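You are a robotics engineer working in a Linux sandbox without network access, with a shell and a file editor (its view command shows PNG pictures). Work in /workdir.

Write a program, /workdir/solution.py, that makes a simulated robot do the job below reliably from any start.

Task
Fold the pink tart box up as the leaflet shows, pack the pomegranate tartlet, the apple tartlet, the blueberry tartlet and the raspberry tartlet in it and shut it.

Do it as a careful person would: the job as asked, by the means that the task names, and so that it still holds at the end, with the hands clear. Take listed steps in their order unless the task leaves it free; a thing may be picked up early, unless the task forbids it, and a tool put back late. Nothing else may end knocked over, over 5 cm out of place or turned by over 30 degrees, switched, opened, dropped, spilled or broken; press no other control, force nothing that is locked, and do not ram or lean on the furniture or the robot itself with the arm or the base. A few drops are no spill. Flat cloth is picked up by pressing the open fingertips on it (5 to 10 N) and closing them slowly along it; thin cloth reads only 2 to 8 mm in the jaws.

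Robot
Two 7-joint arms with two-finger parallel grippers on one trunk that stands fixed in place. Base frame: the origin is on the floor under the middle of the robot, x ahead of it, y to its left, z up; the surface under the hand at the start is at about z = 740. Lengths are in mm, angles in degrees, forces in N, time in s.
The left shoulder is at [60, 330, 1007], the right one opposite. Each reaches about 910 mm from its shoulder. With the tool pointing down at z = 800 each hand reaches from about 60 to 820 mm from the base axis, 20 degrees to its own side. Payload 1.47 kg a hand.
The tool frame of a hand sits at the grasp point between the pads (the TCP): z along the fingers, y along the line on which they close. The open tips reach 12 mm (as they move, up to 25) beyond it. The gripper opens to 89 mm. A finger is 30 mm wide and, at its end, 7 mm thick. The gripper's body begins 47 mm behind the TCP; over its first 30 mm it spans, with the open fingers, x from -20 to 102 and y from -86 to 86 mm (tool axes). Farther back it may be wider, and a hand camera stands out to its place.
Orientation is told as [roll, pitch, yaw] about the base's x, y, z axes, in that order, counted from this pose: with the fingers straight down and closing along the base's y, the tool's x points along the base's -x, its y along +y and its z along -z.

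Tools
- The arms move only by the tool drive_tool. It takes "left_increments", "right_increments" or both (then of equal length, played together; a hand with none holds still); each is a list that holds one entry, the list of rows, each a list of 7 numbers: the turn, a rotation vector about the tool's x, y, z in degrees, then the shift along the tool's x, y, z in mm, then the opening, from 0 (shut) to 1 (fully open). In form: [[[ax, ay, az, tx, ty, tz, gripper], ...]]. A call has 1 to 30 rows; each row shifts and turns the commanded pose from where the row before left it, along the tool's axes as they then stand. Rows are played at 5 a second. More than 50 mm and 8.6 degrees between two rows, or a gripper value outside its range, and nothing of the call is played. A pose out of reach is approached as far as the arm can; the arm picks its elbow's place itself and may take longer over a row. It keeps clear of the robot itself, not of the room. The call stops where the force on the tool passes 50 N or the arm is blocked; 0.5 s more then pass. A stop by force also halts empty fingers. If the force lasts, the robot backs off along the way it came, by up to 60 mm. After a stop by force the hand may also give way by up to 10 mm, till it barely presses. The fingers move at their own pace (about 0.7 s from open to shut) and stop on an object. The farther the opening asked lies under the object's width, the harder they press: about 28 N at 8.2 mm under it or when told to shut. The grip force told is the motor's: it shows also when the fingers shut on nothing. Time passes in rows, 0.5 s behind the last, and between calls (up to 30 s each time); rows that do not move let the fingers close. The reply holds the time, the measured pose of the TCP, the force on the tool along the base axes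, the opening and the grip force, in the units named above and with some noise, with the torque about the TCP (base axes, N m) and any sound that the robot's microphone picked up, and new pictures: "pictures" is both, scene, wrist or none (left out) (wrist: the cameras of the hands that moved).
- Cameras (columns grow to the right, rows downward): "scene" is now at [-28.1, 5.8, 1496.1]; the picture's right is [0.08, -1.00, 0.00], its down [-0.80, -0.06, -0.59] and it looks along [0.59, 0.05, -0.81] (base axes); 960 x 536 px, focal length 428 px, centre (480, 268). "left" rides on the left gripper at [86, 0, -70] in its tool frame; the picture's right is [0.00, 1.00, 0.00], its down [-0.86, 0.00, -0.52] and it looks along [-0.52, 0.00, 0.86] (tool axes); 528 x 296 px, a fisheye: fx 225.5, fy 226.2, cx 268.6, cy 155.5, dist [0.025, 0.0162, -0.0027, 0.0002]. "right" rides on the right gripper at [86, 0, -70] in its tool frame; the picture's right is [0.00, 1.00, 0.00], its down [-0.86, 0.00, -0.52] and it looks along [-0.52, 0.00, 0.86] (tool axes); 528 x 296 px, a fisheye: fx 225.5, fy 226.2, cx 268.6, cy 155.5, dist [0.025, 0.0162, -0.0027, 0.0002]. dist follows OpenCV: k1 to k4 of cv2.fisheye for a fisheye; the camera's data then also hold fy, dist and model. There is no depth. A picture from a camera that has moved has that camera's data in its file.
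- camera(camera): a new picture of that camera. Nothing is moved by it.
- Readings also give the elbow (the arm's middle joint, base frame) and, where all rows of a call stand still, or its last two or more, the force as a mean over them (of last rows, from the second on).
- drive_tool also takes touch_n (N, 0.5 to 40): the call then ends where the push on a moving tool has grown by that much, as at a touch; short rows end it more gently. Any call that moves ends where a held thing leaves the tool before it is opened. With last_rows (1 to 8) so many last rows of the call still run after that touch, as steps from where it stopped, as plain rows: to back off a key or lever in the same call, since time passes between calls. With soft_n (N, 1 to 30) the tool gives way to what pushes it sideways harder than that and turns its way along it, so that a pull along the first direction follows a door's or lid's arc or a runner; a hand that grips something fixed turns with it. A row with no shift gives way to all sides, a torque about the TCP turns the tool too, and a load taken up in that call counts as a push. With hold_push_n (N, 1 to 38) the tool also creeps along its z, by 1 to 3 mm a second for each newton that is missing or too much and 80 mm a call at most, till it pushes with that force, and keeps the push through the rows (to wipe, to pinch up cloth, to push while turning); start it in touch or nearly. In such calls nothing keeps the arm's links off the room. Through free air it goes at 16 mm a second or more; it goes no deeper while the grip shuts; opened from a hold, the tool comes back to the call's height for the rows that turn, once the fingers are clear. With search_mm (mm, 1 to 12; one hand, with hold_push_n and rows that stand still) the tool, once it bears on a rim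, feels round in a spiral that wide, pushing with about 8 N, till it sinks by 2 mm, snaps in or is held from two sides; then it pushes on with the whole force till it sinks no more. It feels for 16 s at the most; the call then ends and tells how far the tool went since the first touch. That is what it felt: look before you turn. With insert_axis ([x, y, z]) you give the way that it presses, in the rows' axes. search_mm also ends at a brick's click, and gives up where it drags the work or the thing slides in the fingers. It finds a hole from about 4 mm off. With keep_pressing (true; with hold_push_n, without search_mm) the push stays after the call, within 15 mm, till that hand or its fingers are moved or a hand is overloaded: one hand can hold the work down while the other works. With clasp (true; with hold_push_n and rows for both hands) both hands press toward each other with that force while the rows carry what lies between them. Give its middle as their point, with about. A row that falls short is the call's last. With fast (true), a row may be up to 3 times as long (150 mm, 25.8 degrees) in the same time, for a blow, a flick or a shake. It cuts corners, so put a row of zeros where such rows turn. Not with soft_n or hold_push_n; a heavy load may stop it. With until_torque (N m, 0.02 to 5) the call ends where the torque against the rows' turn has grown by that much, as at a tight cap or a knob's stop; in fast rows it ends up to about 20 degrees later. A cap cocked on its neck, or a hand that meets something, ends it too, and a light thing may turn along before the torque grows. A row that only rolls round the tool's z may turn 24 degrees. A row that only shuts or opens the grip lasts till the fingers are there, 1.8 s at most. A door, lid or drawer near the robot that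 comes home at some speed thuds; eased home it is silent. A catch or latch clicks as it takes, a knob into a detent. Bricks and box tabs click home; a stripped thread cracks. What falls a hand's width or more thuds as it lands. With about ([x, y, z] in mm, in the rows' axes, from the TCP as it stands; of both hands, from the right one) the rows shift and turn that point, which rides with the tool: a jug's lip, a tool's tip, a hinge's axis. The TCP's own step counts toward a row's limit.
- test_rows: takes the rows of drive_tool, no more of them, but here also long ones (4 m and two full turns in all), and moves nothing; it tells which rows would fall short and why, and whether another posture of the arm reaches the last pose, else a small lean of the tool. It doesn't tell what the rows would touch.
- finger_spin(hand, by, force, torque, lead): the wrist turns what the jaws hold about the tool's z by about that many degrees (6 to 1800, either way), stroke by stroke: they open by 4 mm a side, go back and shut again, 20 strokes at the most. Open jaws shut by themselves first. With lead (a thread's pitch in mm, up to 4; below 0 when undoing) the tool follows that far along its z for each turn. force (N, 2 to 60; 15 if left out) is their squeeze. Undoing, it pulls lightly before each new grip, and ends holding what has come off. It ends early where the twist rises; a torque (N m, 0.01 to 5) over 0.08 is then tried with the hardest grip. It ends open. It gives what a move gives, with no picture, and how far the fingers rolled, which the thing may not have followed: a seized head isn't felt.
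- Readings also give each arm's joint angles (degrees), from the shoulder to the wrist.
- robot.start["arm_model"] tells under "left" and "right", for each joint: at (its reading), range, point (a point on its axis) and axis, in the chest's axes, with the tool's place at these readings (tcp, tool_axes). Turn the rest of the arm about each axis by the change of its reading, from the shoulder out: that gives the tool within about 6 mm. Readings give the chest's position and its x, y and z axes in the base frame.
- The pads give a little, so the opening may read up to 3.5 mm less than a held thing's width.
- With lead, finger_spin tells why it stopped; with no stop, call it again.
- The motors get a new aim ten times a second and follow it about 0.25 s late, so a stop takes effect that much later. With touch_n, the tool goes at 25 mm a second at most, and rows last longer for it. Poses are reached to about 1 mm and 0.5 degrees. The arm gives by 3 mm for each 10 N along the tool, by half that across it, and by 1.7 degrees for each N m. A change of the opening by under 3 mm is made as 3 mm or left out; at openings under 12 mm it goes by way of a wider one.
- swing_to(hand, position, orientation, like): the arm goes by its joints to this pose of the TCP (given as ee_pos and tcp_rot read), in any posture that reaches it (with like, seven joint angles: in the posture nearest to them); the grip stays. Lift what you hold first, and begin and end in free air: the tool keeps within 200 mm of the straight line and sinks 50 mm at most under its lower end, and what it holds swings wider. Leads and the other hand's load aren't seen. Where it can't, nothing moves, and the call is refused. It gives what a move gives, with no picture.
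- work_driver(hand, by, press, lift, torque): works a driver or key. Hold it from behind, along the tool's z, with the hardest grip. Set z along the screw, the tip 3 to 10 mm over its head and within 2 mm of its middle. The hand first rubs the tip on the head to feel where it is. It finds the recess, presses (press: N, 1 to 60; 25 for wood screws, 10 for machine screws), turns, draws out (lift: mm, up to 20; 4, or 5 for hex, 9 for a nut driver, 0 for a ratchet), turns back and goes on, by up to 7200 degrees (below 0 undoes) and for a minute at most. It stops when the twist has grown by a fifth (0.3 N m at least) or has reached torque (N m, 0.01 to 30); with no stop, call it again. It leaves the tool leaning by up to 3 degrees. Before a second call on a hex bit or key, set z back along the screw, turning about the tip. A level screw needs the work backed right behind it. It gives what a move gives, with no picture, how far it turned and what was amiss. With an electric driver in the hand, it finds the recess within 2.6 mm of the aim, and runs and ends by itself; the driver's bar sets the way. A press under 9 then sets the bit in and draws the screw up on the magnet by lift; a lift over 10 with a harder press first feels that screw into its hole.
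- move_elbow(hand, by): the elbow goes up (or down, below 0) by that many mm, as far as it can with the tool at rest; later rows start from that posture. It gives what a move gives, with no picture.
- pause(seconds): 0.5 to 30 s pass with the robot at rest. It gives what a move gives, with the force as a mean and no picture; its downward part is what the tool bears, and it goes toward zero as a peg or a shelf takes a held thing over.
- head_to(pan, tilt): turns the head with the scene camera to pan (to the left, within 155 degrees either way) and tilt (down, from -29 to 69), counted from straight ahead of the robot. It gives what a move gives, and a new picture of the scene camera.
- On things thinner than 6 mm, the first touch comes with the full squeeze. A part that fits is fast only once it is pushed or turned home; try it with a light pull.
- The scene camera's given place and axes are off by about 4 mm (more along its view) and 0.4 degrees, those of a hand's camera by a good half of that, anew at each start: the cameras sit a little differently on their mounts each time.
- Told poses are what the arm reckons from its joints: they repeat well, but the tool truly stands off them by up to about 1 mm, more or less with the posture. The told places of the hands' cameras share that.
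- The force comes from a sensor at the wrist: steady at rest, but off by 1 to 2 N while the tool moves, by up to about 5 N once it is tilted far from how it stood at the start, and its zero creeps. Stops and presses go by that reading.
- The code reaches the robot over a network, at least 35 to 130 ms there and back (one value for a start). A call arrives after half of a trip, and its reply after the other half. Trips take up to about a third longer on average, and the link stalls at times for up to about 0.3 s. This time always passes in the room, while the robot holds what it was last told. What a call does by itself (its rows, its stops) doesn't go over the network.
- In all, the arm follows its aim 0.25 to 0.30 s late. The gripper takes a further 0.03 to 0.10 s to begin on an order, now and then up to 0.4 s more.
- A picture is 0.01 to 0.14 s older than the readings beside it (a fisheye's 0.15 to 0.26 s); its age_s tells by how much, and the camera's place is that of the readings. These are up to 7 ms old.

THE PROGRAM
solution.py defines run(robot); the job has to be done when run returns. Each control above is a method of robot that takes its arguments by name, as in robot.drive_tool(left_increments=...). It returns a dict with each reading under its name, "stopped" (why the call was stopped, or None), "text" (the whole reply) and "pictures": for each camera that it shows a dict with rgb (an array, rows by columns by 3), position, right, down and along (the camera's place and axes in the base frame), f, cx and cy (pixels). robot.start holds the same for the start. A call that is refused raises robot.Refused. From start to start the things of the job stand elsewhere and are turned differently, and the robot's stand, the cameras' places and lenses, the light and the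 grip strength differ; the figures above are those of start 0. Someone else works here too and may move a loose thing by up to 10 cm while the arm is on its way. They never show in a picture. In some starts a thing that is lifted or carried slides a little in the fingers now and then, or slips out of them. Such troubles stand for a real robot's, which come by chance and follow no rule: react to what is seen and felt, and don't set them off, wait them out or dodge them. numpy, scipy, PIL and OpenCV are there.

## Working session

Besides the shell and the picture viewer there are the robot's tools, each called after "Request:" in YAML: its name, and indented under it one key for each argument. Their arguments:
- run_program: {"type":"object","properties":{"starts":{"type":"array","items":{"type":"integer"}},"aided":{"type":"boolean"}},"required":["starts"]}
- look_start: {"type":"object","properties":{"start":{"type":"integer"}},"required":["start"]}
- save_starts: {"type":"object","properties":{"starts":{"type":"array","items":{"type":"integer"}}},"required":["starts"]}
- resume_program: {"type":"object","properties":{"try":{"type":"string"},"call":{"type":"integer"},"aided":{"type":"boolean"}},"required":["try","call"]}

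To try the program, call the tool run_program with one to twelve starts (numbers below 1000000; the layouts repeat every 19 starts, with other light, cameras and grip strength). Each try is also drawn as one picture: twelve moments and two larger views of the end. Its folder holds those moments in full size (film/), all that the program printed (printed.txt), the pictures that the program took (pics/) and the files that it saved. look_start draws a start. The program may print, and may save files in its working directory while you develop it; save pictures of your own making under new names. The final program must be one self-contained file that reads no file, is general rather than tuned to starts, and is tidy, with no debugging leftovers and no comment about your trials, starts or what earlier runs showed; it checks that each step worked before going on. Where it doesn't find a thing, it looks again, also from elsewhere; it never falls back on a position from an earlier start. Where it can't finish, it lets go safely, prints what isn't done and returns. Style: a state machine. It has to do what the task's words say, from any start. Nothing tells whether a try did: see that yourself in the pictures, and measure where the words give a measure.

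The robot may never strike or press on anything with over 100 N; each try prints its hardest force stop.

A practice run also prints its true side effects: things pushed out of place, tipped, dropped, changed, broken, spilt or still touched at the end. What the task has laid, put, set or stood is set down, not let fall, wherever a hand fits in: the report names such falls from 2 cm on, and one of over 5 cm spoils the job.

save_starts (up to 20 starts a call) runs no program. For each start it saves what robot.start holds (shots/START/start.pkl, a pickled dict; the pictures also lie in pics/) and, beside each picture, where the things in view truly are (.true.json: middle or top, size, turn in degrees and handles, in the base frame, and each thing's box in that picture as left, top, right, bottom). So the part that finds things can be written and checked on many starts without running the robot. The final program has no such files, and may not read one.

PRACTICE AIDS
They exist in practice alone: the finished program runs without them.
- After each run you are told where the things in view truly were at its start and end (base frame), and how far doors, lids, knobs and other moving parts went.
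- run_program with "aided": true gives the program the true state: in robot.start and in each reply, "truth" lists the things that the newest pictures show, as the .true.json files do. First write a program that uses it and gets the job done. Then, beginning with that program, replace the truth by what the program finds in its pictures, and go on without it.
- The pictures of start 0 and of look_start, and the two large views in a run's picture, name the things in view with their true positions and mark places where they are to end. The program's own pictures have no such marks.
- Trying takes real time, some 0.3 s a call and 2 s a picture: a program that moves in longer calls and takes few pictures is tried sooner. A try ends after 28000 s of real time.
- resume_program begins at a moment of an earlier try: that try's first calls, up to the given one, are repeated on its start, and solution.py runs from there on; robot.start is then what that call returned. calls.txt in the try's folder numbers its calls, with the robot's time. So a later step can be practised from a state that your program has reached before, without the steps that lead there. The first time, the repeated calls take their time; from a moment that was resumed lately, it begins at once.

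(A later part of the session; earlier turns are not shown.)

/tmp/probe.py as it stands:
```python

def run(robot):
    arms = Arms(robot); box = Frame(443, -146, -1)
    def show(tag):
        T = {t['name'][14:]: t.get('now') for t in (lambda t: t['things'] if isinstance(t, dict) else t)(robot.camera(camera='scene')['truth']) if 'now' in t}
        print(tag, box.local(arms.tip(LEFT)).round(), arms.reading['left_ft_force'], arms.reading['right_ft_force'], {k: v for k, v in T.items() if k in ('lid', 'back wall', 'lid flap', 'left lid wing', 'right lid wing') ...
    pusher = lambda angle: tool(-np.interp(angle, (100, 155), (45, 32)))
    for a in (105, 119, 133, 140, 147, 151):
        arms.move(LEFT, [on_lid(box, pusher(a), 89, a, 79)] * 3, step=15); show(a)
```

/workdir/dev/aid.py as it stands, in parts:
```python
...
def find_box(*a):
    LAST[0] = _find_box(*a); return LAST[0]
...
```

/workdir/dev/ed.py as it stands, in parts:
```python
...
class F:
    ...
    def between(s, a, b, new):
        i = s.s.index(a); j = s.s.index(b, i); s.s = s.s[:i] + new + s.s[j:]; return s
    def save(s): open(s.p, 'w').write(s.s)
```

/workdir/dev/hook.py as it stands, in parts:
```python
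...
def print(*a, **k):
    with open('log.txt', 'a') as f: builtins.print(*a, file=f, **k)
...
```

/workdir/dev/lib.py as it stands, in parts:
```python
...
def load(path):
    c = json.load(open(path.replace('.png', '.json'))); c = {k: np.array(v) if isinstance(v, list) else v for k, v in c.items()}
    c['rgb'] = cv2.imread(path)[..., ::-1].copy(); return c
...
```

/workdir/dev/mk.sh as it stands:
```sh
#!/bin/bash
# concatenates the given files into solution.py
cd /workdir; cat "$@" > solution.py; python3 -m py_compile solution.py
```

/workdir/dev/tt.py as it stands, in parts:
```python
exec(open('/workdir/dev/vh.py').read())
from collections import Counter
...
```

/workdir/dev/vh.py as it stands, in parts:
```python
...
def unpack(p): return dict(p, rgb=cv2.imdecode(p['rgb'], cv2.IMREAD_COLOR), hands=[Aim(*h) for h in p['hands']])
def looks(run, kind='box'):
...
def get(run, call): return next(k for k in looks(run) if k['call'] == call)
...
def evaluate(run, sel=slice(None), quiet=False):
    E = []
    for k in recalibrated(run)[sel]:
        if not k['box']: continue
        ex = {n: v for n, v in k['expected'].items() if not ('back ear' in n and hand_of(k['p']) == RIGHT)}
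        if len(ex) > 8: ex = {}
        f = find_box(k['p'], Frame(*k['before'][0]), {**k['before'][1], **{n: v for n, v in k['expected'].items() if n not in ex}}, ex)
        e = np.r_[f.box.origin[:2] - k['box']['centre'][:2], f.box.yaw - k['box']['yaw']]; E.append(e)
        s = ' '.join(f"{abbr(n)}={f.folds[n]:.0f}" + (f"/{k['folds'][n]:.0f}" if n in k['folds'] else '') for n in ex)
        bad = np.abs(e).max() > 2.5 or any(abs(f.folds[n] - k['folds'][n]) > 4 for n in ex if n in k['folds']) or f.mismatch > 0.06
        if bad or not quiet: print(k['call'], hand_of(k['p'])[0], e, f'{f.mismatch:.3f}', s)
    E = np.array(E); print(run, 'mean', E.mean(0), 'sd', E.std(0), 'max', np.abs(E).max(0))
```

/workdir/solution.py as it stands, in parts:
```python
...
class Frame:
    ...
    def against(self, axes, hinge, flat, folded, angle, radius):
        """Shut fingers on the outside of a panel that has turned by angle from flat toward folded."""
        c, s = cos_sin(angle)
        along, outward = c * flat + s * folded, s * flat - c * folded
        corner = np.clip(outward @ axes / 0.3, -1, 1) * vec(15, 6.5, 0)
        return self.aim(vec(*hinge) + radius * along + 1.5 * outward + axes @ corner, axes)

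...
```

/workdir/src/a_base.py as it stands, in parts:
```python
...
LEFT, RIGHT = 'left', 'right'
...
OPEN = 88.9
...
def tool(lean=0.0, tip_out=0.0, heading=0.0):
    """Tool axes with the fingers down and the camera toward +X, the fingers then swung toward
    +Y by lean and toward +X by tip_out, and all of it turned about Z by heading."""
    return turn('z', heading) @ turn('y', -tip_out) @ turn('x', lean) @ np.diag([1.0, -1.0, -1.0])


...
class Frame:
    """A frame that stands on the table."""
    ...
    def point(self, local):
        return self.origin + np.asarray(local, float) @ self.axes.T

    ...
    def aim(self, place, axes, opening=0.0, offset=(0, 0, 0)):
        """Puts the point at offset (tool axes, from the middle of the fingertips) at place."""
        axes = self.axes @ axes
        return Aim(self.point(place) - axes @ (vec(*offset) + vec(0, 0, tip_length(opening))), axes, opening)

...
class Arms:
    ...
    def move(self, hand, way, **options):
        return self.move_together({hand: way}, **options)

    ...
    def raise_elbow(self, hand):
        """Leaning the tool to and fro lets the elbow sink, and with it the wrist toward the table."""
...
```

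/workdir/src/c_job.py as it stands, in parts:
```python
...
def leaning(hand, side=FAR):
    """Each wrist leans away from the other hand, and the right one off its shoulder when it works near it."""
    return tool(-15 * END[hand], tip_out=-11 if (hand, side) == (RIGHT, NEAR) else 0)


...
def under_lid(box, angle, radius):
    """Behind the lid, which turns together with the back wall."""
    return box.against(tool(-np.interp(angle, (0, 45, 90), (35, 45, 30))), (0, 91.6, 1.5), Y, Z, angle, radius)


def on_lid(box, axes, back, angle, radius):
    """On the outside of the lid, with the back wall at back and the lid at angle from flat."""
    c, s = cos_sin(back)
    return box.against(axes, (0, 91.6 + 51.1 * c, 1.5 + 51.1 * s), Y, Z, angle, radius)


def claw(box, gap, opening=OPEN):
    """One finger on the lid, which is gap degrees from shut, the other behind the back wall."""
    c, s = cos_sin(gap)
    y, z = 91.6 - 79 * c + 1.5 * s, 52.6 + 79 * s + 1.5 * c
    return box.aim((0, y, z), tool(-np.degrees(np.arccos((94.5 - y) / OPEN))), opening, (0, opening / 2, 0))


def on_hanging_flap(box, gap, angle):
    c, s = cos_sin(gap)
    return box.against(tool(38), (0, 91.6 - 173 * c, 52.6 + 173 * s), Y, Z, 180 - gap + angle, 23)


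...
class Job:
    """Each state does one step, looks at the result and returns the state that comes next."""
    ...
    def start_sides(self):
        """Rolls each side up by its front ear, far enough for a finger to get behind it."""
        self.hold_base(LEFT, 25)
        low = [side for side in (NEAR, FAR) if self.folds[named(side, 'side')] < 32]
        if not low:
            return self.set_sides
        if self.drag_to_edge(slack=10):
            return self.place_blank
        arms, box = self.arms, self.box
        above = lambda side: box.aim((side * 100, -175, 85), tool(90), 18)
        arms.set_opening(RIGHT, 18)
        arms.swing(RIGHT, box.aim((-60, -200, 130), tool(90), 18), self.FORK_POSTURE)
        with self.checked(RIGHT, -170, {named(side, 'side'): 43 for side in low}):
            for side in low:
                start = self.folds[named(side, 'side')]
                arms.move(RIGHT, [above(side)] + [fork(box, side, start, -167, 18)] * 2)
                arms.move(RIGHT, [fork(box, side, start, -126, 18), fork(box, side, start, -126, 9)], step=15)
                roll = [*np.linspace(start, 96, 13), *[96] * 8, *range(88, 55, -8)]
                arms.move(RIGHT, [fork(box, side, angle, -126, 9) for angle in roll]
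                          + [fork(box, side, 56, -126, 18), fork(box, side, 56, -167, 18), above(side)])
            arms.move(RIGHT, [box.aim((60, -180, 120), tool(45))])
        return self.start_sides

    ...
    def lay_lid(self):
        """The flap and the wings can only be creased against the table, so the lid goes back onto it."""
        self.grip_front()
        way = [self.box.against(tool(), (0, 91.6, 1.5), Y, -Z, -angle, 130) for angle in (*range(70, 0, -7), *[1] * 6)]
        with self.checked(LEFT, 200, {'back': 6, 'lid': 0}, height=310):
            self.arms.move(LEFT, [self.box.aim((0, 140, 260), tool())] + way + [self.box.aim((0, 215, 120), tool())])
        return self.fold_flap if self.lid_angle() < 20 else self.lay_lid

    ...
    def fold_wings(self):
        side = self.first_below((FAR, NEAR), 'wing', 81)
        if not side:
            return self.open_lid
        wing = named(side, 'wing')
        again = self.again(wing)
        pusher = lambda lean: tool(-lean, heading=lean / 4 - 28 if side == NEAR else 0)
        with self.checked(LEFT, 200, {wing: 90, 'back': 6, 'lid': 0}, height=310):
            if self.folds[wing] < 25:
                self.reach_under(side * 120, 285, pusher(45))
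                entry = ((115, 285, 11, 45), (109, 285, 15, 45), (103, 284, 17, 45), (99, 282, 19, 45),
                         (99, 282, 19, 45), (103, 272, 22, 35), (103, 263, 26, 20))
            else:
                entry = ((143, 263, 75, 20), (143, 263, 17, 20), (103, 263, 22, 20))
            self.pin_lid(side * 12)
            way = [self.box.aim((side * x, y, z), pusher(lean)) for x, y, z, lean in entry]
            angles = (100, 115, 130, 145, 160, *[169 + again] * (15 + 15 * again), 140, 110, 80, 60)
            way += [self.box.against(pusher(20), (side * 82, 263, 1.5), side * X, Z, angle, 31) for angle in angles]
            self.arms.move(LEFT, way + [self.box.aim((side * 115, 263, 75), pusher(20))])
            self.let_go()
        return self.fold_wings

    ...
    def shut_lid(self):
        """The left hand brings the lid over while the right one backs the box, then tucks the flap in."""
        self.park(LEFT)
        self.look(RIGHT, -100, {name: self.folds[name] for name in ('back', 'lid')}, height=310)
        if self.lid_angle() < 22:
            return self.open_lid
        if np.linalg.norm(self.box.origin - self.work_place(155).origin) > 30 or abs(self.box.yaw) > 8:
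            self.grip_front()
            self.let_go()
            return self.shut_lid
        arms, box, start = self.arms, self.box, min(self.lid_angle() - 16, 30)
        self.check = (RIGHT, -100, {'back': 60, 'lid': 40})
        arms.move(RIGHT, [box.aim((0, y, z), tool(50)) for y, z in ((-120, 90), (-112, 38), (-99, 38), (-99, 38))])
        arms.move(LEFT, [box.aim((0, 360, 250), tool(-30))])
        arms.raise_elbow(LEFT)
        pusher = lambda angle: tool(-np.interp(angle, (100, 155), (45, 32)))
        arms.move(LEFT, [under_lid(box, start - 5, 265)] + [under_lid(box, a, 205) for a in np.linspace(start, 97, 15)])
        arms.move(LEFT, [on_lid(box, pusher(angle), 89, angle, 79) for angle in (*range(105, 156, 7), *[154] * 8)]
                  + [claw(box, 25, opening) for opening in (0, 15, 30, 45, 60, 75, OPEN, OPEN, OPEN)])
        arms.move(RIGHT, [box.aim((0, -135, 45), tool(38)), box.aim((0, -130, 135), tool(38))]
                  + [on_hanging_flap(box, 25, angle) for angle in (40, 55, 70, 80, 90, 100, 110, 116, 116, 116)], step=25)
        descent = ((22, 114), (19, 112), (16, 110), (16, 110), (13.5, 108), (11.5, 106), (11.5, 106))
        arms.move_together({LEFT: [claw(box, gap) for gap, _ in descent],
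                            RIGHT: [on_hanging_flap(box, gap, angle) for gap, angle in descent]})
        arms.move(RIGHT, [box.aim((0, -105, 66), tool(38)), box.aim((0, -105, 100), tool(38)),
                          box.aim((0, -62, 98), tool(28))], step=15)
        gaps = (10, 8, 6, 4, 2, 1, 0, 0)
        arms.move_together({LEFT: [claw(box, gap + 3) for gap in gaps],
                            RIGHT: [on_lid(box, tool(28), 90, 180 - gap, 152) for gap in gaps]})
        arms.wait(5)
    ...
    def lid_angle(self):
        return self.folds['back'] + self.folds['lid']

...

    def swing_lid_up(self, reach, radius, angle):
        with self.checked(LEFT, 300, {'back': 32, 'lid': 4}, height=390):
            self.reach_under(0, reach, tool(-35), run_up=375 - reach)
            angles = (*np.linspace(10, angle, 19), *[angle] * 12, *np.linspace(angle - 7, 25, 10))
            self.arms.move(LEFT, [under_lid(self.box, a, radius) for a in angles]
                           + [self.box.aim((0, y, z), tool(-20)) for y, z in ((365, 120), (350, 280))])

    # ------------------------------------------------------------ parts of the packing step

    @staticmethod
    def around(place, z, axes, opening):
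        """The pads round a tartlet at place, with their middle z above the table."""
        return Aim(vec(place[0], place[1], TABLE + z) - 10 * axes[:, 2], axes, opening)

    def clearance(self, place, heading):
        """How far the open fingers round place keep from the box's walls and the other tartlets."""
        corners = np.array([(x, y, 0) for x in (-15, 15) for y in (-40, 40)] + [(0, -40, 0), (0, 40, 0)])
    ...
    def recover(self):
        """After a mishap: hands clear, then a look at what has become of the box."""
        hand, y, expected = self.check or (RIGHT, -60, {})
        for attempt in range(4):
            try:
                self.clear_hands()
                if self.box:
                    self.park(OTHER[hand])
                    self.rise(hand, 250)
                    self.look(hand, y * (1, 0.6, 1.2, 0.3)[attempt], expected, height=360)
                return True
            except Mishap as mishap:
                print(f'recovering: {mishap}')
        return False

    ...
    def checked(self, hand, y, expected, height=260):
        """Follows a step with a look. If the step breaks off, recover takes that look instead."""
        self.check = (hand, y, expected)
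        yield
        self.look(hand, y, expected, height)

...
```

Request:
resume_program:
  try: "036_start172"
  call: 322
  aided: true

```text
start 172: the program crashed; ended at 671 s after 9 calls; force stops 1, the hardest at 58 N; side effects: tart box front is still touched; tart box lid is still touched; picture: runs/037_start172/film.png
truly, at the start (base frame, mm): pink tart box middle [458.0, -23.0, 741.0], turned -7.0 degrees; pomegranate tartlet middle [687.0, 161.0, 761.0], turned -92.0 degrees; pink tart box inside top [458.0, -21.0, 743.0], turned -7.0 degrees; apple tartlet middle [683.0, 69.0, 761.0], turned -52.0 degrees; blueberry tartlet middle [680.0, -23.0, 761.0], turned -12.0 degrees; raspberry tartlet middle [676.0, -115.0, 761.0], turned 28.0 degrees; pink tart box lid middle [485.0, 205.0, 741.0], turned to 0.0 degrees (shut 90.0, open 0.0); pink tart box left lid wing middle [384.0, 220.0, 741.0], turned to 0.0 degrees (shut 90.0, open 0.0); pink tart box back wall middle [472.0, 94.0, 741.0], turned to -0.0 degrees (shut 90.0, open 0.0); pink tart box left back ear middle [360.0, 106.0, 741.0], turned to 0.0 degrees (shut 90.0, open 0.0); pink tart box inner wall middle [438.0, -196.0, 741.0], turned to 0.0 degrees (shut 90.0, open 0.0); pink tart box wall top middle [441.0, -168.0, 741.0], turned to -0.0 degrees (shut 90.0, open 0.0); pink tart box front wall middle [444.0, -139.0, 741.0], turned to -0.0 degrees (shut 90.0, open 0.0); pink tart box left front ear middle [333.0, -126.0, 741.0], turned to -0.0 degrees (shut 90.0, open 0.0); pink tart box right lid wing middle [586.0, 196.0, 741.0], turned to 0.0 degrees (shut 90.0, open 0.0); pink tart box lid flap middle [497.0, 312.0, 741.0], turned to 0.0 degrees (shut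 90.0, open 0.0)
truly, at the end (base frame, mm): pink tart box middle [450.0, -162.0, 741.0], turned -3.0 degrees; pomegranate tartlet middle [414.0, -126.0, 756.0], turned -126.0 degrees; pink tart box inside top [450.0, -161.0, 743.0], turned -3.0 degrees; apple tartlet middle [411.0, -195.0, 757.0], turned 12.0 degrees; blueberry tartlet middle [482.0, -199.0, 756.0], turned -82.0 degrees; raspberry tartlet middle [486.0, -127.0, 756.0], turned 52.0 degrees; pink tart box wall top middle [446.0, -250.0, 793.0], turned to 88.9 degrees (shut 90.0, open 0.0); pink tart box lid middle [453.0, -99.0, 859.0], turned to 59.0 degrees (shut 90.0, open 0.0); pink tart box front wall middle [446.0, -254.0, 767.0], turned to 90.5 degrees (shut 90.0, open 0.0); pink tart box inner wall middle [446.0, -246.0, 767.0], turned to 90.3 degrees (shut 90.0, open 0.0); pink tart box left front ear middle [388.0, -247.0, 767.0], turned to 90.8 degrees (shut 90.0, open 0.0); pink tart box right front ear middle [503.0, -253.0, 767.0], turned to 90.8 degrees (shut 90.0, open 0.0); pink tart box right lid wing middle [534.0, -122.0, 851.0], turned to 89.8 degrees (shut 90.0, open 0.0); pink tart box left lid wing middle [369.0, -113.0, 851.0], turned to 85.4 degrees (shut 90.0, open 0.0); pink tart box lid flap middle [450.0, -168.0, 939.0], turned to 31.6 degrees (shut 90.0, open 0.0); pink tart box back wall middle [455.0, -60.0, 765.0], turned to 65.8 degrees (shut 90.0, open 0.0)
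truly, parts that move: pink tart box lid turns from 90 (shut) to 0 (open) degrees: 0 at the start, -2.8 to 88.1 on the way, 59 at the end; pink tart box left lid wing turns from 90 (shut) to 0 (open) degrees: 0 at the start, 0 to 131.1 on the way, 85.4 at the end; pink tart box back wall turns from 90 (shut) to 0 (open) degrees: -0 at the start, -0 to 90.5 on the way, 65.8 at the end; pink tart box left back ear turns from 90 (shut) to 0 (open) degrees: 0 at the start, -68.4 to 127.8 on the way, 87 at the end; pink tart box inner wall turns from 90 (shut) to 0 (open) degrees: 0 at the start, 0 to 109.1 on the way, 90.3 at the end; pink tart box wall top turns from 90 (shut) to 0 (open) degrees: -0 at the start, -0 to 98.1 on the way, 88.9 at the end; pink tart box front wall turns from 90 (shut) to 0 (open) degrees: -0 at the start, -0 to 90.5 on the way, 90.5 at the end; pink tart box left front ear turns from 90 (shut) to 0 (open) degrees: -0 at the start, -68.5 to 127.5 on the way, 90.8 at the end
105 [  0.  79. 125.] [0.1, 0.4, 0.5] [-0.2, 0.2, 0.0] {'lid': 61.4, 'right lid wing': 92.3, 'left lid wing': 90.4, 'lid flap': 31.6, 'back wall': 57.9}
119 [  5.  65. 123.] [1.9, 8.5, 9.1] [-0.6, -7.3, 0.2] {'lid': 61.5, 'right lid wing': 91.9, 'left lid wing': 90.1, 'lid flap': 31.6, 'back wall': 60.6}
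133 [  9.  54. 123.] [-1.9, 22.5, 25.9] [0.3, -16.6, 0.3] {'lid': 60.7, 'right lid wing': 91.2, 'left lid wing': 88.4, 'lid flap': 31.6, 'back wall': 62.7}
140 [ 11.  48. 122.] [-2.8, 27.1, 33.2] [0.8, -20.5, 0.1] {'lid': 59.9, 'right lid wing': 90.2, 'left lid wing': 86.1, 'lid flap': 31.6, 'back wall': 64.7}
Traceback (most recent call last):
  File "solution.py", line 1314, in run
    arms.move(LEFT, [on_lid(box, pusher(a), 89, a, 79)] * 3, step=15); show(a)
    ~~~~~~~~~^^^^^^^^^^^^^^^^^^^^^^^^^^^^^^^^^^^^^^^^^^^^^^^^^^^^^^^^
  File "solution.py", line 185, in move
    return self.move_together({hand: way}, **options)
           ~~~~~~~~~~~~~~~~~~^^^^^^^^^^^^^^^^^^^^^^^^
  File "solution.py", line 181, in move_together
    raise (Mishap if reply['stopped'] else OutOfReach)(trouble)
<run_path>.Mishap: stopped in row 2 (left hand): the force on the tool passed its limit at 58 N (the readings are from after the stop); the commanded pose is now the measured one
```

```bash
cd /workdir && python3 - <<'E'
from dev.ed import F
f=F('src/c_job.py')
f.sub("for name in ('back', 'lid')}, height=310)", "for name in ('back', 'lid', 'flap')}, height=310)")
f.sub("        arms, box, start = self.arms, self.box, min(self.lid_angle() - 16, 30)\n", "        arms, box = self.arms, self.box\n")
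f.between("        arms.move(LEFT, [box.aim((0, 360, 250), tool(-30))])", "        arms.move(RIGHT, [box.aim((0, -135, 45)", "        self.claw_lid()\n")
f.sub('''    # ------------------------------------------------------------ parts of the packing step
''', '''    def claw_lid(self):
        """Brings the lid down to 25 degrees from shut. The back wall has to stand by then, or the wings land
        on the ears; a lid whose crease is still stiff takes it along, otherwise it needs a push of its own."""
        arms, box, start = self.arms, self.box, min(self.lid_angle() - 16, 30)
        arms.move(LEFT, [box.aim((0, 360, 250), tool(-30))])
        arms.raise_elbow(LEFT)
        if self.folds['lid'] > 25:
            behind = Frame(*box.point((0, 90, 0))[:2], box.yaw)
            arms.move(LEFT, [claw(behind, 66)] + [claw(box, gap) for gap in (66, 66, 55, 45, 35, 25, 25)], step=20)
            return
        pusher = lambda angle: tool(-np.interp(angle, (100, 155), (45, 32)))
        arms.move(LEFT, [under_lid(box, start - 5, 265)] + [under_lid(box, a, 205) for a in np.linspace(start, 97, 15)])
        arms.move(LEFT, [on_lid(box, pusher(angle), 89, angle, 79) for angle in (*range(105, 156, 7), *[154] * 8)]
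                  + [claw(box, 25, opening) for opening in (0, 15, 30, 45, 60, 75, OPEN, OPEN, OPEN)])

    # ------------------------------------------------------------ parts of the packing step
''')
f.save()
E
cat > dev/res.py <<'E'
"""usage: res.py RUN CALL STATE -> prints code that restores the job as it was at the last state before CALL and goes on at STATE"""
import pickle, sys
S=[]
with open(f'/workdir/runs/{sys.argv[1]}/states.pkl','rb') as f:
    while True:
        try: S.append(pickle.load(f))
        except EOFError: break
s=[s for s in S if s[1]<=int(sys.argv[2])][-1]
print(f'''
_S = pickle.loads({pickle.dumps(s)!r})
def _resume(self):
    vars(self).update(_S[2]); self.box = Frame(*_S[2]['box']); self.arms.clicks = _S[4]; self.arms.job = self; self.tries.clear()
    {sys.argv[4] if len(sys.argv) > 4 else ''}
    return self.{sys.argv[3]}
_resume.__name__ = 'survey'; Job.survey = _resume
''')
E
python3 dev/res.py 036_start172 322 shut_lid "self.arms.move(LEFT, [self.box.aim((0, 360, 250), tool(-30))]); self.rise(RIGHT, 200)" > /tmp/probe.py; dev/mk.sh src/*.py dev/hook.py dev/aid.py /tmp/probe.py
```

```text
(no output)
```

Request:
resume_program:
  try: "036_start172"
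  call: 322
  aided: true

```text
start 172: the program ran to its end; ended at 865 s after 67 calls; force stops 0; side effects: none; picture: runs/038_start172/film.png
truly, at the start (base frame, mm): pink tart box middle [458.0, -23.0, 741.0], turned -7.0 degrees; pomegranate tartlet middle [687.0, 161.0, 761.0], turned -92.0 degrees; pink tart box inside top [458.0, -21.0, 743.0], turned -7.0 degrees; apple tartlet middle [683.0, 69.0, 761.0], turned -52.0 degrees; blueberry tartlet middle [680.0, -23.0, 761.0], turned -12.0 degrees; raspberry tartlet middle [676.0, -115.0, 761.0], turned 28.0 degrees; pink tart box lid middle [485.0, 205.0, 741.0], turned to 0.0 degrees (shut 90.0, open 0.0); pink tart box left lid wing middle [384.0, 220.0, 741.0], turned to 0.0 degrees (shut 90.0, open 0.0); pink tart box back wall middle [472.0, 94.0, 741.0], turned to -0.0 degrees (shut 90.0, open 0.0); pink tart box left back ear middle [360.0, 106.0, 741.0], turned to 0.0 degrees (shut 90.0, open 0.0); pink tart box inner wall middle [438.0, -196.0, 741.0], turned to 0.0 degrees (shut 90.0, open 0.0); pink tart box wall top middle [441.0, -168.0, 741.0], turned to -0.0 degrees (shut 90.0, open 0.0); pink tart box front wall middle [444.0, -139.0, 741.0], turned to -0.0 degrees (shut 90.0, open 0.0); pink tart box left front ear middle [333.0, -126.0, 741.0], turned to -0.0 degrees (shut 90.0, open 0.0); pink tart box right lid wing middle [586.0, 196.0, 741.0], turned to 0.0 degrees (shut 90.0, open 0.0); pink tart box lid flap middle [497.0, 312.0, 741.0], turned to 0.0 degrees (shut 90.0, open 0.0)
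truly, at the end (base frame, mm): pink tart box middle [445.0, -140.0, 741.0], turned 0.0 degrees; lolly stick middle [570.0, 410.0, 795.0], turned -90.0 degrees; lolly stick middle [570.0, 455.0, 795.0], turned -90.0 degrees; lolly stick middle [620.0, 410.0, 795.0], turned -90.0 degrees; lolly stick middle [620.0, 455.0, 795.0], turned -90.0 degrees; stand post middle [570.0, 500.0, 793.0], turned -90.0 degrees; yellow mould lid middle [488.0, 422.0, 750.0], turned -90.0 degrees; red mould lid middle [410.0, 422.0, 750.0], turned -90.0 degrees; blue mould lid middle [488.0, 500.0, 750.0], turned -90.0 degrees; stand post middle [620.0, 500.0, 793.0], turned -90.0 degrees; green mould lid middle [410.0, 500.0, 750.0], turned -90.0 degrees; drying block middle [595.0, 455.0, 753.0], turned -90.0 degrees; pink tart box wall top middle [445.0, -229.0, 793.0], turned to 89.0 degrees (shut 90.0, open 0.0); pink tart box front wall middle [445.0, -232.0, 767.0], turned to 89.4 degrees (shut 90.0, open 0.0); pink tart box lid flap middle [445.0, -221.0, 772.0], turned to 87.4 degrees (shut 90.0, open 0.0); pink tart box inner wall middle [445.0, -225.0, 767.0], turned to 90.2 degrees (shut 90.0, open 0.0)
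truly, parts that move: pink tart box lid turns from 90 (shut) to 0 (open) degrees: 0 at the start, 0 to 92.2 on the way, 92.2 at the end; pink tart box left lid wing turns from 90 (shut) to 0 (open) degrees: 0 at the start, 0 to 90.4 on the way, 89.6 at the end; pink tart box back wall turns from 90 (shut) to 0 (open) degrees: -0 at the start, -0 to 88 on the way, 87.5 at the end; pink tart box left back ear turns from 90 (shut) to 0 (open) degrees: 0 at the start, 0 to 89.5 on the way, 89.5 at the end; pink tart box inner wall turns from 90 (shut) to 0 (open) degrees: 0 at the start, 0 to 90.2 on the way, 90.2 at the end; pink tart box wall top turns from 90 (shut) to 0 (open) degrees: -0 at the start, -0 to 89 on the way, 89 at the end; pink tart box front wall turns from 90 (shut) to 0 (open) degrees: -0 at the start, -0 to 89.5 on the way, 89.4 at the end; pink tart box left front ear turns from 90 (shut) to 0 (open) degrees: -0 at the start, -0 to -0 on the way, -0 at the end
```

```bash
cd /workdir && cut -c1-190 runs/038_start172/log.txt | head -50
```

```text
  #1 t666 drive L [ -0.1 358.9 250.7] F[0.2 0.3 0.6] o0.0/14.7 e1272
  #2 t668 drive R [  4.6 -92.  200.4] F[-0.1  0.1  0. ] o0.0/15.3 e1302
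== shut_lid t668 #2
  #3 t669 drive L [ 20.3 549.6 261.1] F[0.4 0.1 0.5] o0.0/14.6 e1288
  #4 t672 drive R [ -38.7 -101.4  196.1] F[0.1 0.1 0. ] o0.0/15.0 e1272
   box [ 441.4 -141.2] -0.8 m2 err [-1.6  2.8] 0.2 tilt 0 back=57 lid=49/55 flap=90/32
  #6 t676 drive R [  0.7 -98.6  37.4] F[-0.2  0.1 -0.3] o0.0/14.9 e1266
  #7 t679 drive L [ -0.9 360.  250.5] F[0.4 0.  0.5] o0.0/14.5 e1269
  #8 t680 move_ L [ -0.8 360.2 250.6] F[0.1 0.3 0.6] o0.0/14.3 e1298 j[32, -19, -30, 131, 22, 66, -6] by34
  #9 t686 drive L [ 0.2 57.  62.5] F[ 0.3 -0.1  1.3] o88.8/0.0 e1256
  #10 t690 drive R [  0.  -72.5  98.2] F[ 0.  -0.3  0.1] o0.0/15.0 e1301
  #11 t692 drive L [-0.4 54.  50.4] F[0.3 0.1 0.8] o88.8/0.0 e1248 R [  0.8 -84.4  61.2] F[-0.9 -0.   3.7] o0.0/14.9 e1293
  #12 t695 drive R [  0.1 -62.4  98. ] F[-0.   0.3  0. ] o0.0/14.9 e1302
  #13 t697 drive L [-0.5 53.6 40.3] F[ 0.6 -0.2  0.3] o88.8/0.1 e1242 R [  0.3 -54.4  59.3] F[-2.5 -0.7  5.9] o0.0/15.6 e1298
  #14 t702 pause
  #15 t705 drive L [ -0.2  53.  220.3] F[0.6 0.1 0.5] o88.8/0.1 e1289
  #16 t708 drive L [ 18.3 541.9 259.1] F[ 0.6 -0.4  0.4] o88.8/0.0 e1287
== check_lid t708 #16
== finish t708 #16
  #17 t710 drive R [  0.  -56.3 218.6] F[-0.2 -0.   0. ] o0.0/15.2 e1295
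  #18 t712 drive R [  33.2 -307.6  260.8] F[ 0.8  0.4 -0.1] o0.0/15.0 e1301
   box [ 437.4 -146.1] -1.3 m4 err [-5.6 -4.1] -0.3 tilt 0 back=52 lid=52 flap=101
== shut_lid t712 #19
  #20 t723 drive R [ -39.  -100.6  196.4] F[ 0.3 -0.2 -0.1] o0.0/15.3 e1270
   box [ 441.9 -139.3] -0.9 m2 err [-1.1  2.7] 0.1 tilt 0 back=63 lid=37/56 flap=95/24
  #22 t727 drive R [ -0.4 -98.7  37.6] F[-0.3 -0.2 -0.2] o0.0/15.4 e1216
  #23 t729 drive L [ -1.2 359.7 249.3] F[0.3 0.8 1.1] o0.0/10.4 e1267
  #24 t730 move_ L [ -1.6 359.4 249.7] F[0.3 0.1 0.5] o0.0/10.7 e1298 j[35, -19, -32, 131, 22, 66, -6] by37
  #25 t736 drive L [-0.1 56.7 63.8] F[-0.2  0.8  0.9] o88.8/0.0 e1256
  #26 t740 drive R [ -0.2 -71.2  98.2] F[ 0.1 -0.4  0.2] o0.0/14.9 e1281
  #27 t742 drive L [-0.1 53.9 51. ] F[0.7 0.2 0.8] o88.8/0.1 e1247 R [  0.4 -82.2  61.2] F[-1.4  0.2  5.7] o0.0/15.0 e1270
  #28 t744 drive R [ -0.3 -61.5  97.6] F[0.2 0.1 0. ] o0.0/15.4 e1296
  #29 t747 drive L [ 0.2 53.  41.6] F[0.4 0.3 0.7] o88.8/0.2 e1241 R [  0.5 -53.6  58.4] F[-2.   0.9  6.6] o0.0/14.9 e1292
  #30 t752 pause
  #31 t754 drive L [ -0.8  53.9 220.4] F[0.6 0.  0.5] o88.8/0.0 e1290
  #32 t757 drive L [ 20.3 539.9 259. ] F[ 0.4 -0.2  0.4] o88.8/0.1 e1286
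== check_lid t757 #32
== finish t757 #32
  #33 t759 drive R [ -0.3 -54.2 218.7] F[ 0.   0.  -0.2] o0.0/15.2 e1284
  #34 t761 drive R [  33.5 -310.1  260.6] F[-0.1  0.2 -0.1] o0.0/15.2 e1293
   box [ 439.1 -144.5] -0.9 m4 err [-5.9 -3.5] -0.9 tilt 0 back=54 lid=50 flap=104
== shut_lid t761 #35
  #36 t774 drive R [ -38.1 -100.6  196. ] F[ 0.1 -0.2  0.1] o0.0/15.2 e1265
   box [ 443.2 -138.9] -0.4 m2 err [-1.8  2.1] -0.4 tilt 0 back=62 lid=38/56 flap=92/22
  #38 t778 drive R [  1.1 -99.5  37.5] F[-0.4  0.1  0. ] o0.0/15.5 e1176
  #39 t780 drive L [  1.7 359.2 249.8] F[0.1 0.2 0.6] o0.0/14.3 e1264
  #40 t782 move_ L [  1.3 359.5 250.4] F[-0.   0.2  0.3] o0.0/14.5 e1299 j[33, -19, -31, 131, 22, 66, -6] by39
  #41 t788 drive L [ 1.2 57.9 61.2] F[ 0.5 -0.2  1. ] o88.8/0.5 e1256
  #42 t792 drive R [  0.7 -71.3  98.5] F[-0.2  0.2  0.2] o0.0/15.8 e1247
  #43 t795 drive L [ 0.8 54.8 48.4] F[0.4 0.2 0.5] o88.8/0.1 e1247 R [  1.3 -82.3  61.6] F[-0.8  0.7  4.2] o0.0/14.7 e1237
```

```bash
cd /workdir && python3 - <<'E'
from dev.ed import F
f=F('src/c_job.py')
f.sub("{name: self.folds[name] for name in ('back', 'lid', 'flap')}", "{'flap': 50, 'back': self.folds['back'], 'lid': self.folds['lid']}")
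f.between("        arms.move(RIGHT, [box.aim((0, -135, 45)", "        descent = ", '''        angles = (10, 25, 40, 55, 70, 80, 90, 100, 110, 116, 116, 116)
        arms.move(RIGHT, [box.aim((0, y, z), tool(38)) for y, z in ((-135, 45), (-125, 175))]
                  + [on_hanging_flap(box, 25, angle) for angle in angles], step=25)
''')
f.save()
exec(open('/workdir/dev/vh.py').read())
for k in looks('038')+[k for k in looks('036') if set(k['expected'])=={'back','lid'} and k['call']>280 and '172' not in k['run']]:
    if 'dist' not in k['picture']: continue
    p=dict(unpack(k['picture']),tartlets=k['things']); b=k['before'][1]
    f=find_box(p,Frame(*k['before'][0]),b,{'flap':50,'back':b['back'],'lid':b['lid']})
    print(k['run'],k['call'],f'{f.mismatch:.3f}',{n:(round(f.folds[n]),k['folds'].get(n)) for n in ('back','lid','flap')}, f.box.origin[:2]-k['box']['centre'][:2])
E
dev/mk.sh src/*.py dev/hook.py dev/aid.py /tmp/probe.py
```

```text
038_start172 5 0.015 {'back': (55, None), 'lid': (51, 55.0), 'flap': (37, 31.6)} [-1.2  2.4]
038_start172 21 0.011 {'back': (53, None), 'lid': (53, 55.5), 'flap': (26, 24.5)} [-1.3  2.7]
038_start172 37 0.011 {'back': (53, None), 'lid': (53, 55.5), 'flap': (23, 21.7)} [-1.1  3.2]
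038_start172 53 0.011 {'back': (53, None), 'lid': (53, 55.6), 'flap': (23, 21.7)} [-1.   2.4]
036_start171 300 0.019 {'back': (35, None), 'lid': (4, None), 'flap': (50, None)} [0.4 0.9]
036_start171 307 0.014 {'back': (36, None), 'lid': (4, None), 'flap': (52, None)} [-0.7  0.7]
036_start171 314 0.016 {'back': (33, None), 'lid': (4, None), 'flap': (50, None)} [-0.1  1.1]
036_start176 328 0.015 {'back': (33, None), 'lid': (5, None), 'flap': (50, 62.2)} [0.1 2.2]
036_start177 341 0.010 {'back': (36, None), 'lid': (6, None), 'flap': (50, None)} [1.1 3.9]
036_start186 303 0.011 {'back': (34, None), 'lid': (3, None), 'flap': (50, 63.6)} [0.3 0.8]
036_start186 318 0.009 {'back': (50, None), 'lid': (28, None), 'flap': (68, 63.1)} [-0.2  0.6]
036_start186 320 0.009 {'back': (47, None), 'lid': (33, None), 'flap': (50, 63.1)} [0.  0.5]
036_start189 339 0.011 {'back': (36, None), 'lid': (3, None), 'flap': (50, None)} [0.4 0.7]
```

Request:
resume_program:
  try: "036_start172"
  call: 322
  aided: true

```text
start 172: the program ran to its end; ended at 1089 s after 132 calls; force stops 0; side effects: none; picture: runs/039_start172/film.png
truly, at the start (base frame, mm): pink tart box middle [458.0, -23.0, 741.0], turned -7.0 degrees; pomegranate tartlet middle [687.0, 161.0, 761.0], turned -92.0 degrees; pink tart box inside top [458.0, -21.0, 743.0], turned -7.0 degrees; apple tartlet middle [683.0, 69.0, 761.0], turned -52.0 degrees; blueberry tartlet middle [680.0, -23.0, 761.0], turned -12.0 degrees; raspberry tartlet middle [676.0, -115.0, 761.0], turned 28.0 degrees; pink tart box lid middle [485.0, 205.0, 741.0], turned to 0.0 degrees (shut 90.0, open 0.0); pink tart box left lid wing middle [384.0, 220.0, 741.0], turned to 0.0 degrees (shut 90.0, open 0.0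); pink tart box back wall middle [472.0, 94.0, 741.0], turned to -0.0 degrees (shut 90.0, open 0.0); pink tart box left back ear middle [360.0, 106.0, 741.0], turned to 0.0 degrees (shut 90.0, open 0.0); pink tart box inner wall middle [438.0, -196.0, 741.0], turned to 0.0 degrees (shut 90.0, open 0.0); pink tart box wall top middle [441.0, -168.0, 741.0], turned to -0.0 degrees (shut 90.0, open 0.0); pink tart box front wall middle [444.0, -139.0, 741.0], turned to -0.0 degrees (shut 90.0, open 0.0); pink tart box left front ear middle [333.0, -126.0, 741.0], turned to -0.0 degrees (shut 90.0, open 0.0); pink tart box right lid wing middle [586.0, 196.0, 741.0], turned to 0.0 degrees (shut 90.0, open 0.0); pink tart box lid flap middle [497.0, 312.0, 741.0], turned to 0.0 degrees (shut 90.0, open 0.0)
truly, at the end (base frame, mm): pink tart box middle [442.0, -139.0, 741.0], turned 0.0 degrees; pomegranate tartlet middle [405.0, -104.0, 756.0], turned -123.0 degrees; pink tart box inside top [442.0, -138.0, 743.0], turned 0.0 degrees; apple tartlet middle [405.0, -175.0, 756.0], turned 15.0 degrees; blueberry tartlet middle [476.0, -176.0, 756.0], turned -79.0 degrees; raspberry tartlet middle [477.0, -102.0, 756.0], turned 55.0 degrees; lolly stick middle [570.0, 410.0, 795.0], turned -90.0 degrees; lolly stick middle [570.0, 455.0, 795.0], turned -90.0 degrees; lolly stick middle [620.0, 410.0, 795.0], turned -90.0 degrees; lolly stick middle [620.0, 455.0, 795.0], turned -90.0 degrees; stand post middle [570.0, 500.0, 793.0], turned -90.0 degrees; yellow mould lid middle [488.0, 422.0, 750.0], turned -90.0 degrees; red mould lid middle [410.0, 422.0, 750.0], turned -90.0 degrees; blue mould lid middle [488.0, 500.0, 750.0], turned -90.0 degrees; stand post middle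 [620.0, 500.0, 793.0], turned -90.0 degrees; green mould lid middle [410.0, 500.0, 750.0], turned -90.0 degrees
truly, parts that move: pink tart box lid turns from 90 (shut) to 0 (open) degrees: 0 at the start, 0 to 91.5 on the way, 55.6 at the end; pink tart box left lid wing turns from 90 (shut) to 0 (open) degrees: 0 at the start, 0 to 90.4 on the way, 89.4 at the end; pink tart box back wall turns from 90 (shut) to 0 (open) degrees: -0 at the start, -0 to 89.5 on the way, 87.4 at the end; pink tart box left back ear turns from 90 (shut) to 0 (open) degrees: 0 at the start, 0 to 89.6 on the way, 89.4 at the end; pink tart box inner wall turns from 90 (shut) to 0 (open) degrees: 0 at the start, 0 to 90.2 on the way, 90.2 at the end; pink tart box wall top turns from 90 (shut) to 0 (open) degrees: -0 at the start, -0 to 89 on the way, 89 at the end; pink tart box front wall turns from 90 (shut) to 0 (open) degrees: -0 at the start, -0 to 89.5 on the way, 89.4 at the end; pink tart box left front ear turns from 90 (shut) to 0 (open) degrees: -0 at the start, -0 to -0 on the way, -0 at the end
```

```bash
cd /workdir && cut -c1-190 runs/039_start172/log.txt | head -30
```

```text
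  #1 t666 drive L [ -0.1 358.9 250.7] F[0.2 0.3 0.6] o0.0/14.7 e1272
  #2 t668 drive R [  4.6 -92.  200.4] F[-0.1  0.1  0. ] o0.0/15.3 e1302
== shut_lid t668 #2
  #3 t669 drive L [ 20.3 549.6 261.1] F[0.4 0.1 0.5] o0.0/14.6 e1288
  #4 t672 drive R [ -38.7 -101.4  196.1] F[0.1 0.1 0. ] o0.0/15.0 e1272
   box [ 441.8 -141.6] -0.6 m1 err [-1.2  2.4] 0.4 tilt 0 back=55 lid=51/55 flap=37/32
  #6 t676 drive R [  0.8 -98.5  37.3] F[-0.2 -0.3 -0.3] o0.0/14.9 e1265
  #7 t679 drive L [  0.  360.1 250.9] F[0.3 0.3 0.6] o0.0/14.5 e1269
  #8 t680 move_ L [ -0.2 360.2 250.4] F[0.1 0.4 0.7] o0.0/14.7 e1298 j[33, -20, -31, 131, 22, 65, -6] by34
  #9 t686 drive L [ 0.1 56.8 63.4] F[0.1 0.5 1.1] o88.8/0.1 e1256
  #10 t692 drive R [  1.1 -71.4  98.3] F[-0.2 -0.   0.1] o0.0/14.9 e1301
  #11 t694 drive L [ 0.4 54.4 50.9] F[-0.   0.1  0.4] o88.8/0.1 e1247 R [  0.7 -82.   61.5] F[-1.6  0.3  5.6] o0.0/15.4 e1293
  #12 t696 drive R [  0.3 -61.5  97.7] F[-0.1 -0.2  0.2] o0.0/15.0 e1302
  #13 t699 drive L [ 0.8 53.4 40.7] F[0.8 0.1 1. ] o88.8/0.0 e1241 R [  1.  -54.2  59. ] F[-2.4 -0.   5.7] o0.0/15.3 e1297
  #14 t704 pause
  #15 t706 drive L [  0.9  53.7 220.3] F[0.4 0.3 0.5] o88.8/0.2 e1289
  #16 t710 drive L [ 22.5 541.7 259.6] F[ 0.  -0.2  0.4] o88.8/0.1 e1287
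== check_lid t710 #16
== finish t710 #16
  #17 t712 drive R [  0.7 -54.9 218.5] F[-0.1  0.1 -0.1] o0.0/15.7 e1296
  #18 t714 drive R [  31.5 -307.8  260.6] F[0.3 0.  0.3] o0.0/15.7 e1301
   box [ 437.  -146.5] -0.9 m4 err [-6.  -4.5] -0.9 tilt 0 back=53 lid=52 flap=106
== shut_lid t714 #19
  #20 t727 drive R [ -38.8 -100.7  196.1] F[ 0.1 -0.2  0.2] o0.0/15.4 e1270
   box [ 441.6 -140. ] -0.5 m1 err [-1.4  2. ] -0.5 tilt 0 back=53 lid=53/56 flap=25/23
  #22 t732 drive R [  0.1 -98.1  37.8] F[-0.3 -0.   0. ] o0.0/15.3 e1214
  #23 t733 drive L [ -0.5 359.7 249.4] F[0.5 0.6 0.5] o0.0/10.5 e1265
  #24 t735 move_ L [ -0.5 359.3 249.2] F[0.4 0.1 0.9] o0.0/11.2 e1299 j[30, -19, -28, 132, 23, 66, -7] by37
  #25 t741 drive L [-0.5 57.3 63.8] F[0.3 0.4 1. ] o88.3/0.8 e1258
  #26 t746 drive R [  0.3 -70.9  98.5] F[ 0.  -0.1  0.4] o0.0/15.9 e1284
```

```bash
cd /workdir && python3 - <<'E'
from dev.ed import F
f=F('src/c_job.py')
f.sub("{'flap': 50, 'back': self.folds['back'], 'lid': self.folds['lid']}", "{'flap': 60, 'back': self.folds['back'], 'lid': self.folds['lid']}")
f.sub("""            return self.open_lid
        if np.linalg.norm(self.box.origin""", """            return self.open_lid
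        if self.folds['flap'] < 45 and self.folds['lid'] > 25:
            return self.lay_lid
        if np.linalg.norm(self.box.origin""")
f.sub("box.aim((0, y, z), tool(50)) for y, z in ((-120, 90)", "box.aim((0, y, z), tool(38)) for y, z in ((-120, 90)")
f.between("        angles = (10, 25, 40, 55, 70, 80", "        descent = ", '''        angles = (40, 55, 70, 80, 90, 100, 110, 116, 116, 116)
        arms.move(RIGHT, [box.aim((0, y, z), tool(38)) for y, z in ((-135, 45), (-130, 125))]
                  + [on_hanging_flap(box, 25, angle) for angle in angles], step=25)
''')
f.between("        way = [self.box.against(tool(), (0, 91.6, 1.5), Y, -Z", "        return self.fold_flap if", '''        entry = ((140, 260),) if self.lid_angle() < 60 else ((140, 300), (25, 300), (25, 260), (35, 150))
        way = [self.box.aim((0, y, z), tool()) for y, z in entry]
        way += [self.box.against(tool(), (0, 91.6, 1.5), Y, -Z, -angle, 130) for angle in (*range(70, 0, -7), *[1] * 6)]
        with self.checked(LEFT, 200, {'back': 6, 'lid': 0}, height=310):
            self.arms.move(LEFT, way + [self.box.aim((0, 215, 120), tool())])
''')
f.save()
E
sed -n '/def lay_lid/,/def fold_wings/p;/def shut_lid/,/def finish/p' src/c_job.py; dev/mk.sh src/*.py dev/hook.py dev/aid.py /tmp/probe.py; grep -c _resume solution.py
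```

```text
    def lay_lid(self):
        """The flap and the wings can only be creased against the table, so the lid goes back onto it."""
        self.grip_front()
        entry = ((140, 260),) if self.lid_angle() < 60 else ((140, 300), (25, 300), (25, 260), (35, 150))
        way = [self.box.aim((0, y, z), tool()) for y, z in entry]
        way += [self.box.against(tool(), (0, 91.6, 1.5), Y, -Z, -angle, 130) for angle in (*range(70, 0, -7), *[1] * 6)]
        with self.checked(LEFT, 200, {'back': 6, 'lid': 0}, height=310):
            self.arms.move(LEFT, way + [self.box.aim((0, 215, 120), tool())])
        return self.fold_flap if self.lid_angle() < 20 else self.lay_lid

    def fold_flap(self):
        """The flap is left short of square: pressing on the front wall, it is what keeps the lid shut."""
        if self.folds['flap'] > 48:
            return self.fold_wings
        on_flap = lambda a: self.box.against(tool(-np.interp(a, (40, 120), (40, 15))), (0, 315.7, 1.5), Y, Z, a, 30)
        with self.checked(LEFT, 200, {'flap': 62, 'back': 6, 'lid': 0}, height=310):
            self.reach_under(0, 345 if self.folds['flap'] < 20 else 325, tool(-40))
            self.pin_lid(0)
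            angles = (45, 58, 70, 85, 100, 115, *[125 + 6 * self.again('flap')] * 8, 100, 70, 45)
            self.arms.move(LEFT, [*map(on_flap, angles), self.box.aim((0, 360, 70), leaning(LEFT))])
            self.let_go()
        return self.fold_flap

    def fold_wings(self):
    def shut_lid(self):
        """The left hand brings the lid over while the right one backs the box, then tucks the flap in."""
        self.park(LEFT)
        self.look(RIGHT, -100, {'flap': 60, 'back': self.folds['back'], 'lid': self.folds['lid']}, height=310)
        if self.lid_angle() < 22:
            return self.open_lid
        if self.folds['flap'] < 45 and self.folds['lid'] > 25:
            return self.lay_lid
        if np.linalg.norm(self.box.origin - self.work_place(155).origin) > 30 or abs(self.box.yaw) > 8:
            self.grip_front()
            self.let_go()
            return self.shut_lid
        arms, box = self.arms, self.box
        self.check = (RIGHT, -100, {'back': 60, 'lid': 40})
        arms.move(RIGHT, [box.aim((0, y, z), tool(38)) for y, z in ((-120, 90), (-112, 38), (-99, 38), (-99, 38))])
        self.claw_lid()
        angles = (40, 55, 70, 80, 90, 100, 110, 116, 116, 116)
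        arms.move(RIGHT, [box.aim((0, y, z), tool(38)) for y, z in ((-135, 45), (-130, 125))]
                  + [on_hanging_flap(box, 25, angle) for angle in angles], step=25)
        descent = ((22, 114), (19, 112), (16, 110), (16, 110), (13.5, 108), (11.5, 106), (11.5, 106))
        arms.move_together({LEFT: [claw(box, gap) for gap, _ in descent],
                            RIGHT: [on_hanging_flap(box, gap, angle) for gap, angle in descent]})
        arms.move(RIGHT, [box.aim((0, -105, 66), tool(38)), box.aim((0, -105, 100), tool(38)),
                          box.aim((0, -62, 98), tool(28))], step=15)
        gaps = (10, 8, 6, 4, 2, 1, 0, 0)
        arms.move_together({LEFT: [claw(box, gap + 3) for gap in gaps],
                            RIGHT: [on_lid(box, tool(28), 90, 180 - gap, 152) for gap in gaps]})
        arms.wait(5)
        self.park(LEFT)
        return self.check_lid

    def check_lid(self):
        """The head's slanting view shows a lid that stands only a little ajar."""
        self.finish()
        self.measure(self.arms.picture('scene'), {'back': 88, 'lid': 92, 'flap': 88})
        return self.finish if self.lid_angle() > 173 else self.shut_lid

    def finish(self):
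2
```

```bash
cd /workdir && python3 - <<'E'
from dev.ed import F
f=F('src/c_job.py')
f.between("        entry = ((140, 260),) if", "        return self.fold_flap if", '''        box = self.box
        way = [box.aim((0, 140, 260), tool())]
        if self.lid_angle() > 60:
            way = [box.aim((0, y, z), leaning(LEFT)) for y, z in ((140, 300), (15, 300), (15, 200))]
        way += [box.against(tool(), (0, 91.6, 1.5), Y, -Z, -angle, 130) for angle in (*range(70, 0, -7), *[1] * 6)]
        with self.checked(LEFT, 200, {'back': 6, 'lid': 0}, height=310):
            self.arms.move(LEFT, way + [box.aim((0, 215, 120), tool())])
''')
f.save()
E
dev/mk.sh src/*.py dev/hook.py dev/aid.py /tmp/probe.py
```

```text
(no output)
```

Request:
resume_program:
  try: "036_start172"
  call: 322
  aided: true

```text
start 172: the program ran to its end; ended at 922 s after 116 calls; force stops 0; side effects: none; picture: runs/040_start172/film.png
truly, at the start (base frame, mm): pink tart box middle [458.0, -23.0, 741.0], turned -7.0 degrees; pomegranate tartlet middle [687.0, 161.0, 761.0], turned -92.0 degrees; pink tart box inside top [458.0, -21.0, 743.0], turned -7.0 degrees; apple tartlet middle [683.0, 69.0, 761.0], turned -52.0 degrees; blueberry tartlet middle [680.0, -23.0, 761.0], turned -12.0 degrees; raspberry tartlet middle [676.0, -115.0, 761.0], turned 28.0 degrees; pink tart box lid middle [485.0, 205.0, 741.0], turned to 0.0 degrees (shut 90.0, open 0.0); pink tart box left lid wing middle [384.0, 220.0, 741.0], turned to 0.0 degrees (shut 90.0, open 0.0); pink tart box back wall middle [472.0, 94.0, 741.0], turned to -0.0 degrees (shut 90.0, open 0.0); pink tart box left back ear middle [360.0, 106.0, 741.0], turned to 0.0 degrees (shut 90.0,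 open 0.0); pink tart box inner wall middle [438.0, -196.0, 741.0], turned to 0.0 degrees (shut 90.0, open 0.0); pink tart box wall top middle [441.0, -168.0, 741.0], turned to -0.0 degrees (shut 90.0, open 0.0); pink tart box front wall middle [444.0, -139.0, 741.0], turned to -0.0 degrees (shut 90.0, open 0.0); pink tart box left front ear middle [333.0, -126.0, 741.0], turned to -0.0 degrees (shut 90.0, open 0.0); pink tart box right lid wing middle [586.0, 196.0, 741.0], turned to 0.0 degrees (shut 90.0, open 0.0); pink tart box lid flap middle [497.0, 312.0, 741.0], turned to 0.0 degrees (shut 90.0, open 0.0)
truly, at the end (base frame, mm): pink tart box middle [438.0, -163.0, 741.0], turned -2.0 degrees; pomegranate tartlet middle [401.0, -129.0, 756.0], turned -125.0 degrees; pink tart box inside top [439.0, -161.0, 743.0], turned -2.0 degrees; apple tartlet middle [399.0, -197.0, 756.0], turned 13.0 degrees; blueberry tartlet middle [471.0, -201.0, 756.0], turned -81.0 degrees; raspberry tartlet middle [474.0, -129.0, 756.0], turned 54.0 degrees; lolly stick middle [570.0, 410.0, 795.0], turned -90.0 degrees; lolly stick middle [570.0, 455.0, 795.0], turned -90.0 degrees; lolly stick middle [620.0, 410.0, 795.0], turned -90.0 degrees; lolly stick middle [620.0, 455.0, 795.0], turned -90.0 degrees; stand post middle [570.0, 500.0, 793.0], turned -90.0 degrees; yellow mould lid middle [488.0, 422.0, 750.0], turned -90.0 degrees; red mould lid middle [410.0, 422.0, 750.0], turned -90.0 degrees; blue mould lid middle [488.0, 500.0, 750.0], turned -90.0 degrees; stand post middle [620.0, 500.0, 793.0], turned -90.0 degrees; green mould lid middle [410.0, 500.0, 750.0], turned -90.0 degrees
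truly, parts that move: pink tart box lid turns from 90 (shut) to 0 (open) degrees: 0 at the start, 0 to 56 on the way, 14 at the end; pink tart box left lid wing turns from 90 (shut) to 0 (open) degrees: 0 at the start, 0 to 90.4 on the way, 90.3 at the end; pink tart box back wall turns from 90 (shut) to 0 (open) degrees: -0 at the start, -0 to 53.6 on the way, 4.7 at the end; pink tart box left back ear turns from 90 (shut) to 0 (open) degrees: 0 at the start, 0 to 87.3 on the way, 85.1 at the end; pink tart box inner wall turns from 90 (shut) to 0 (open) degrees: 0 at the start, 0 to 91.2 on the way, 90.2 at the end; pink tart box wall top turns from 90 (shut) to 0 (open) degrees: -0 at the start, -0 to 89.5 on the way, 89 at the end; pink tart box front wall turns from 90 (shut) to 0 (open) degrees: -0 at the start, -0 to 90.2 on the way, 89.4 at the end; pink tart box left front ear turns from 90 (shut) to 0 (open) degrees: -0 at the start, -0 to -0 on the way, -0 at the end
```

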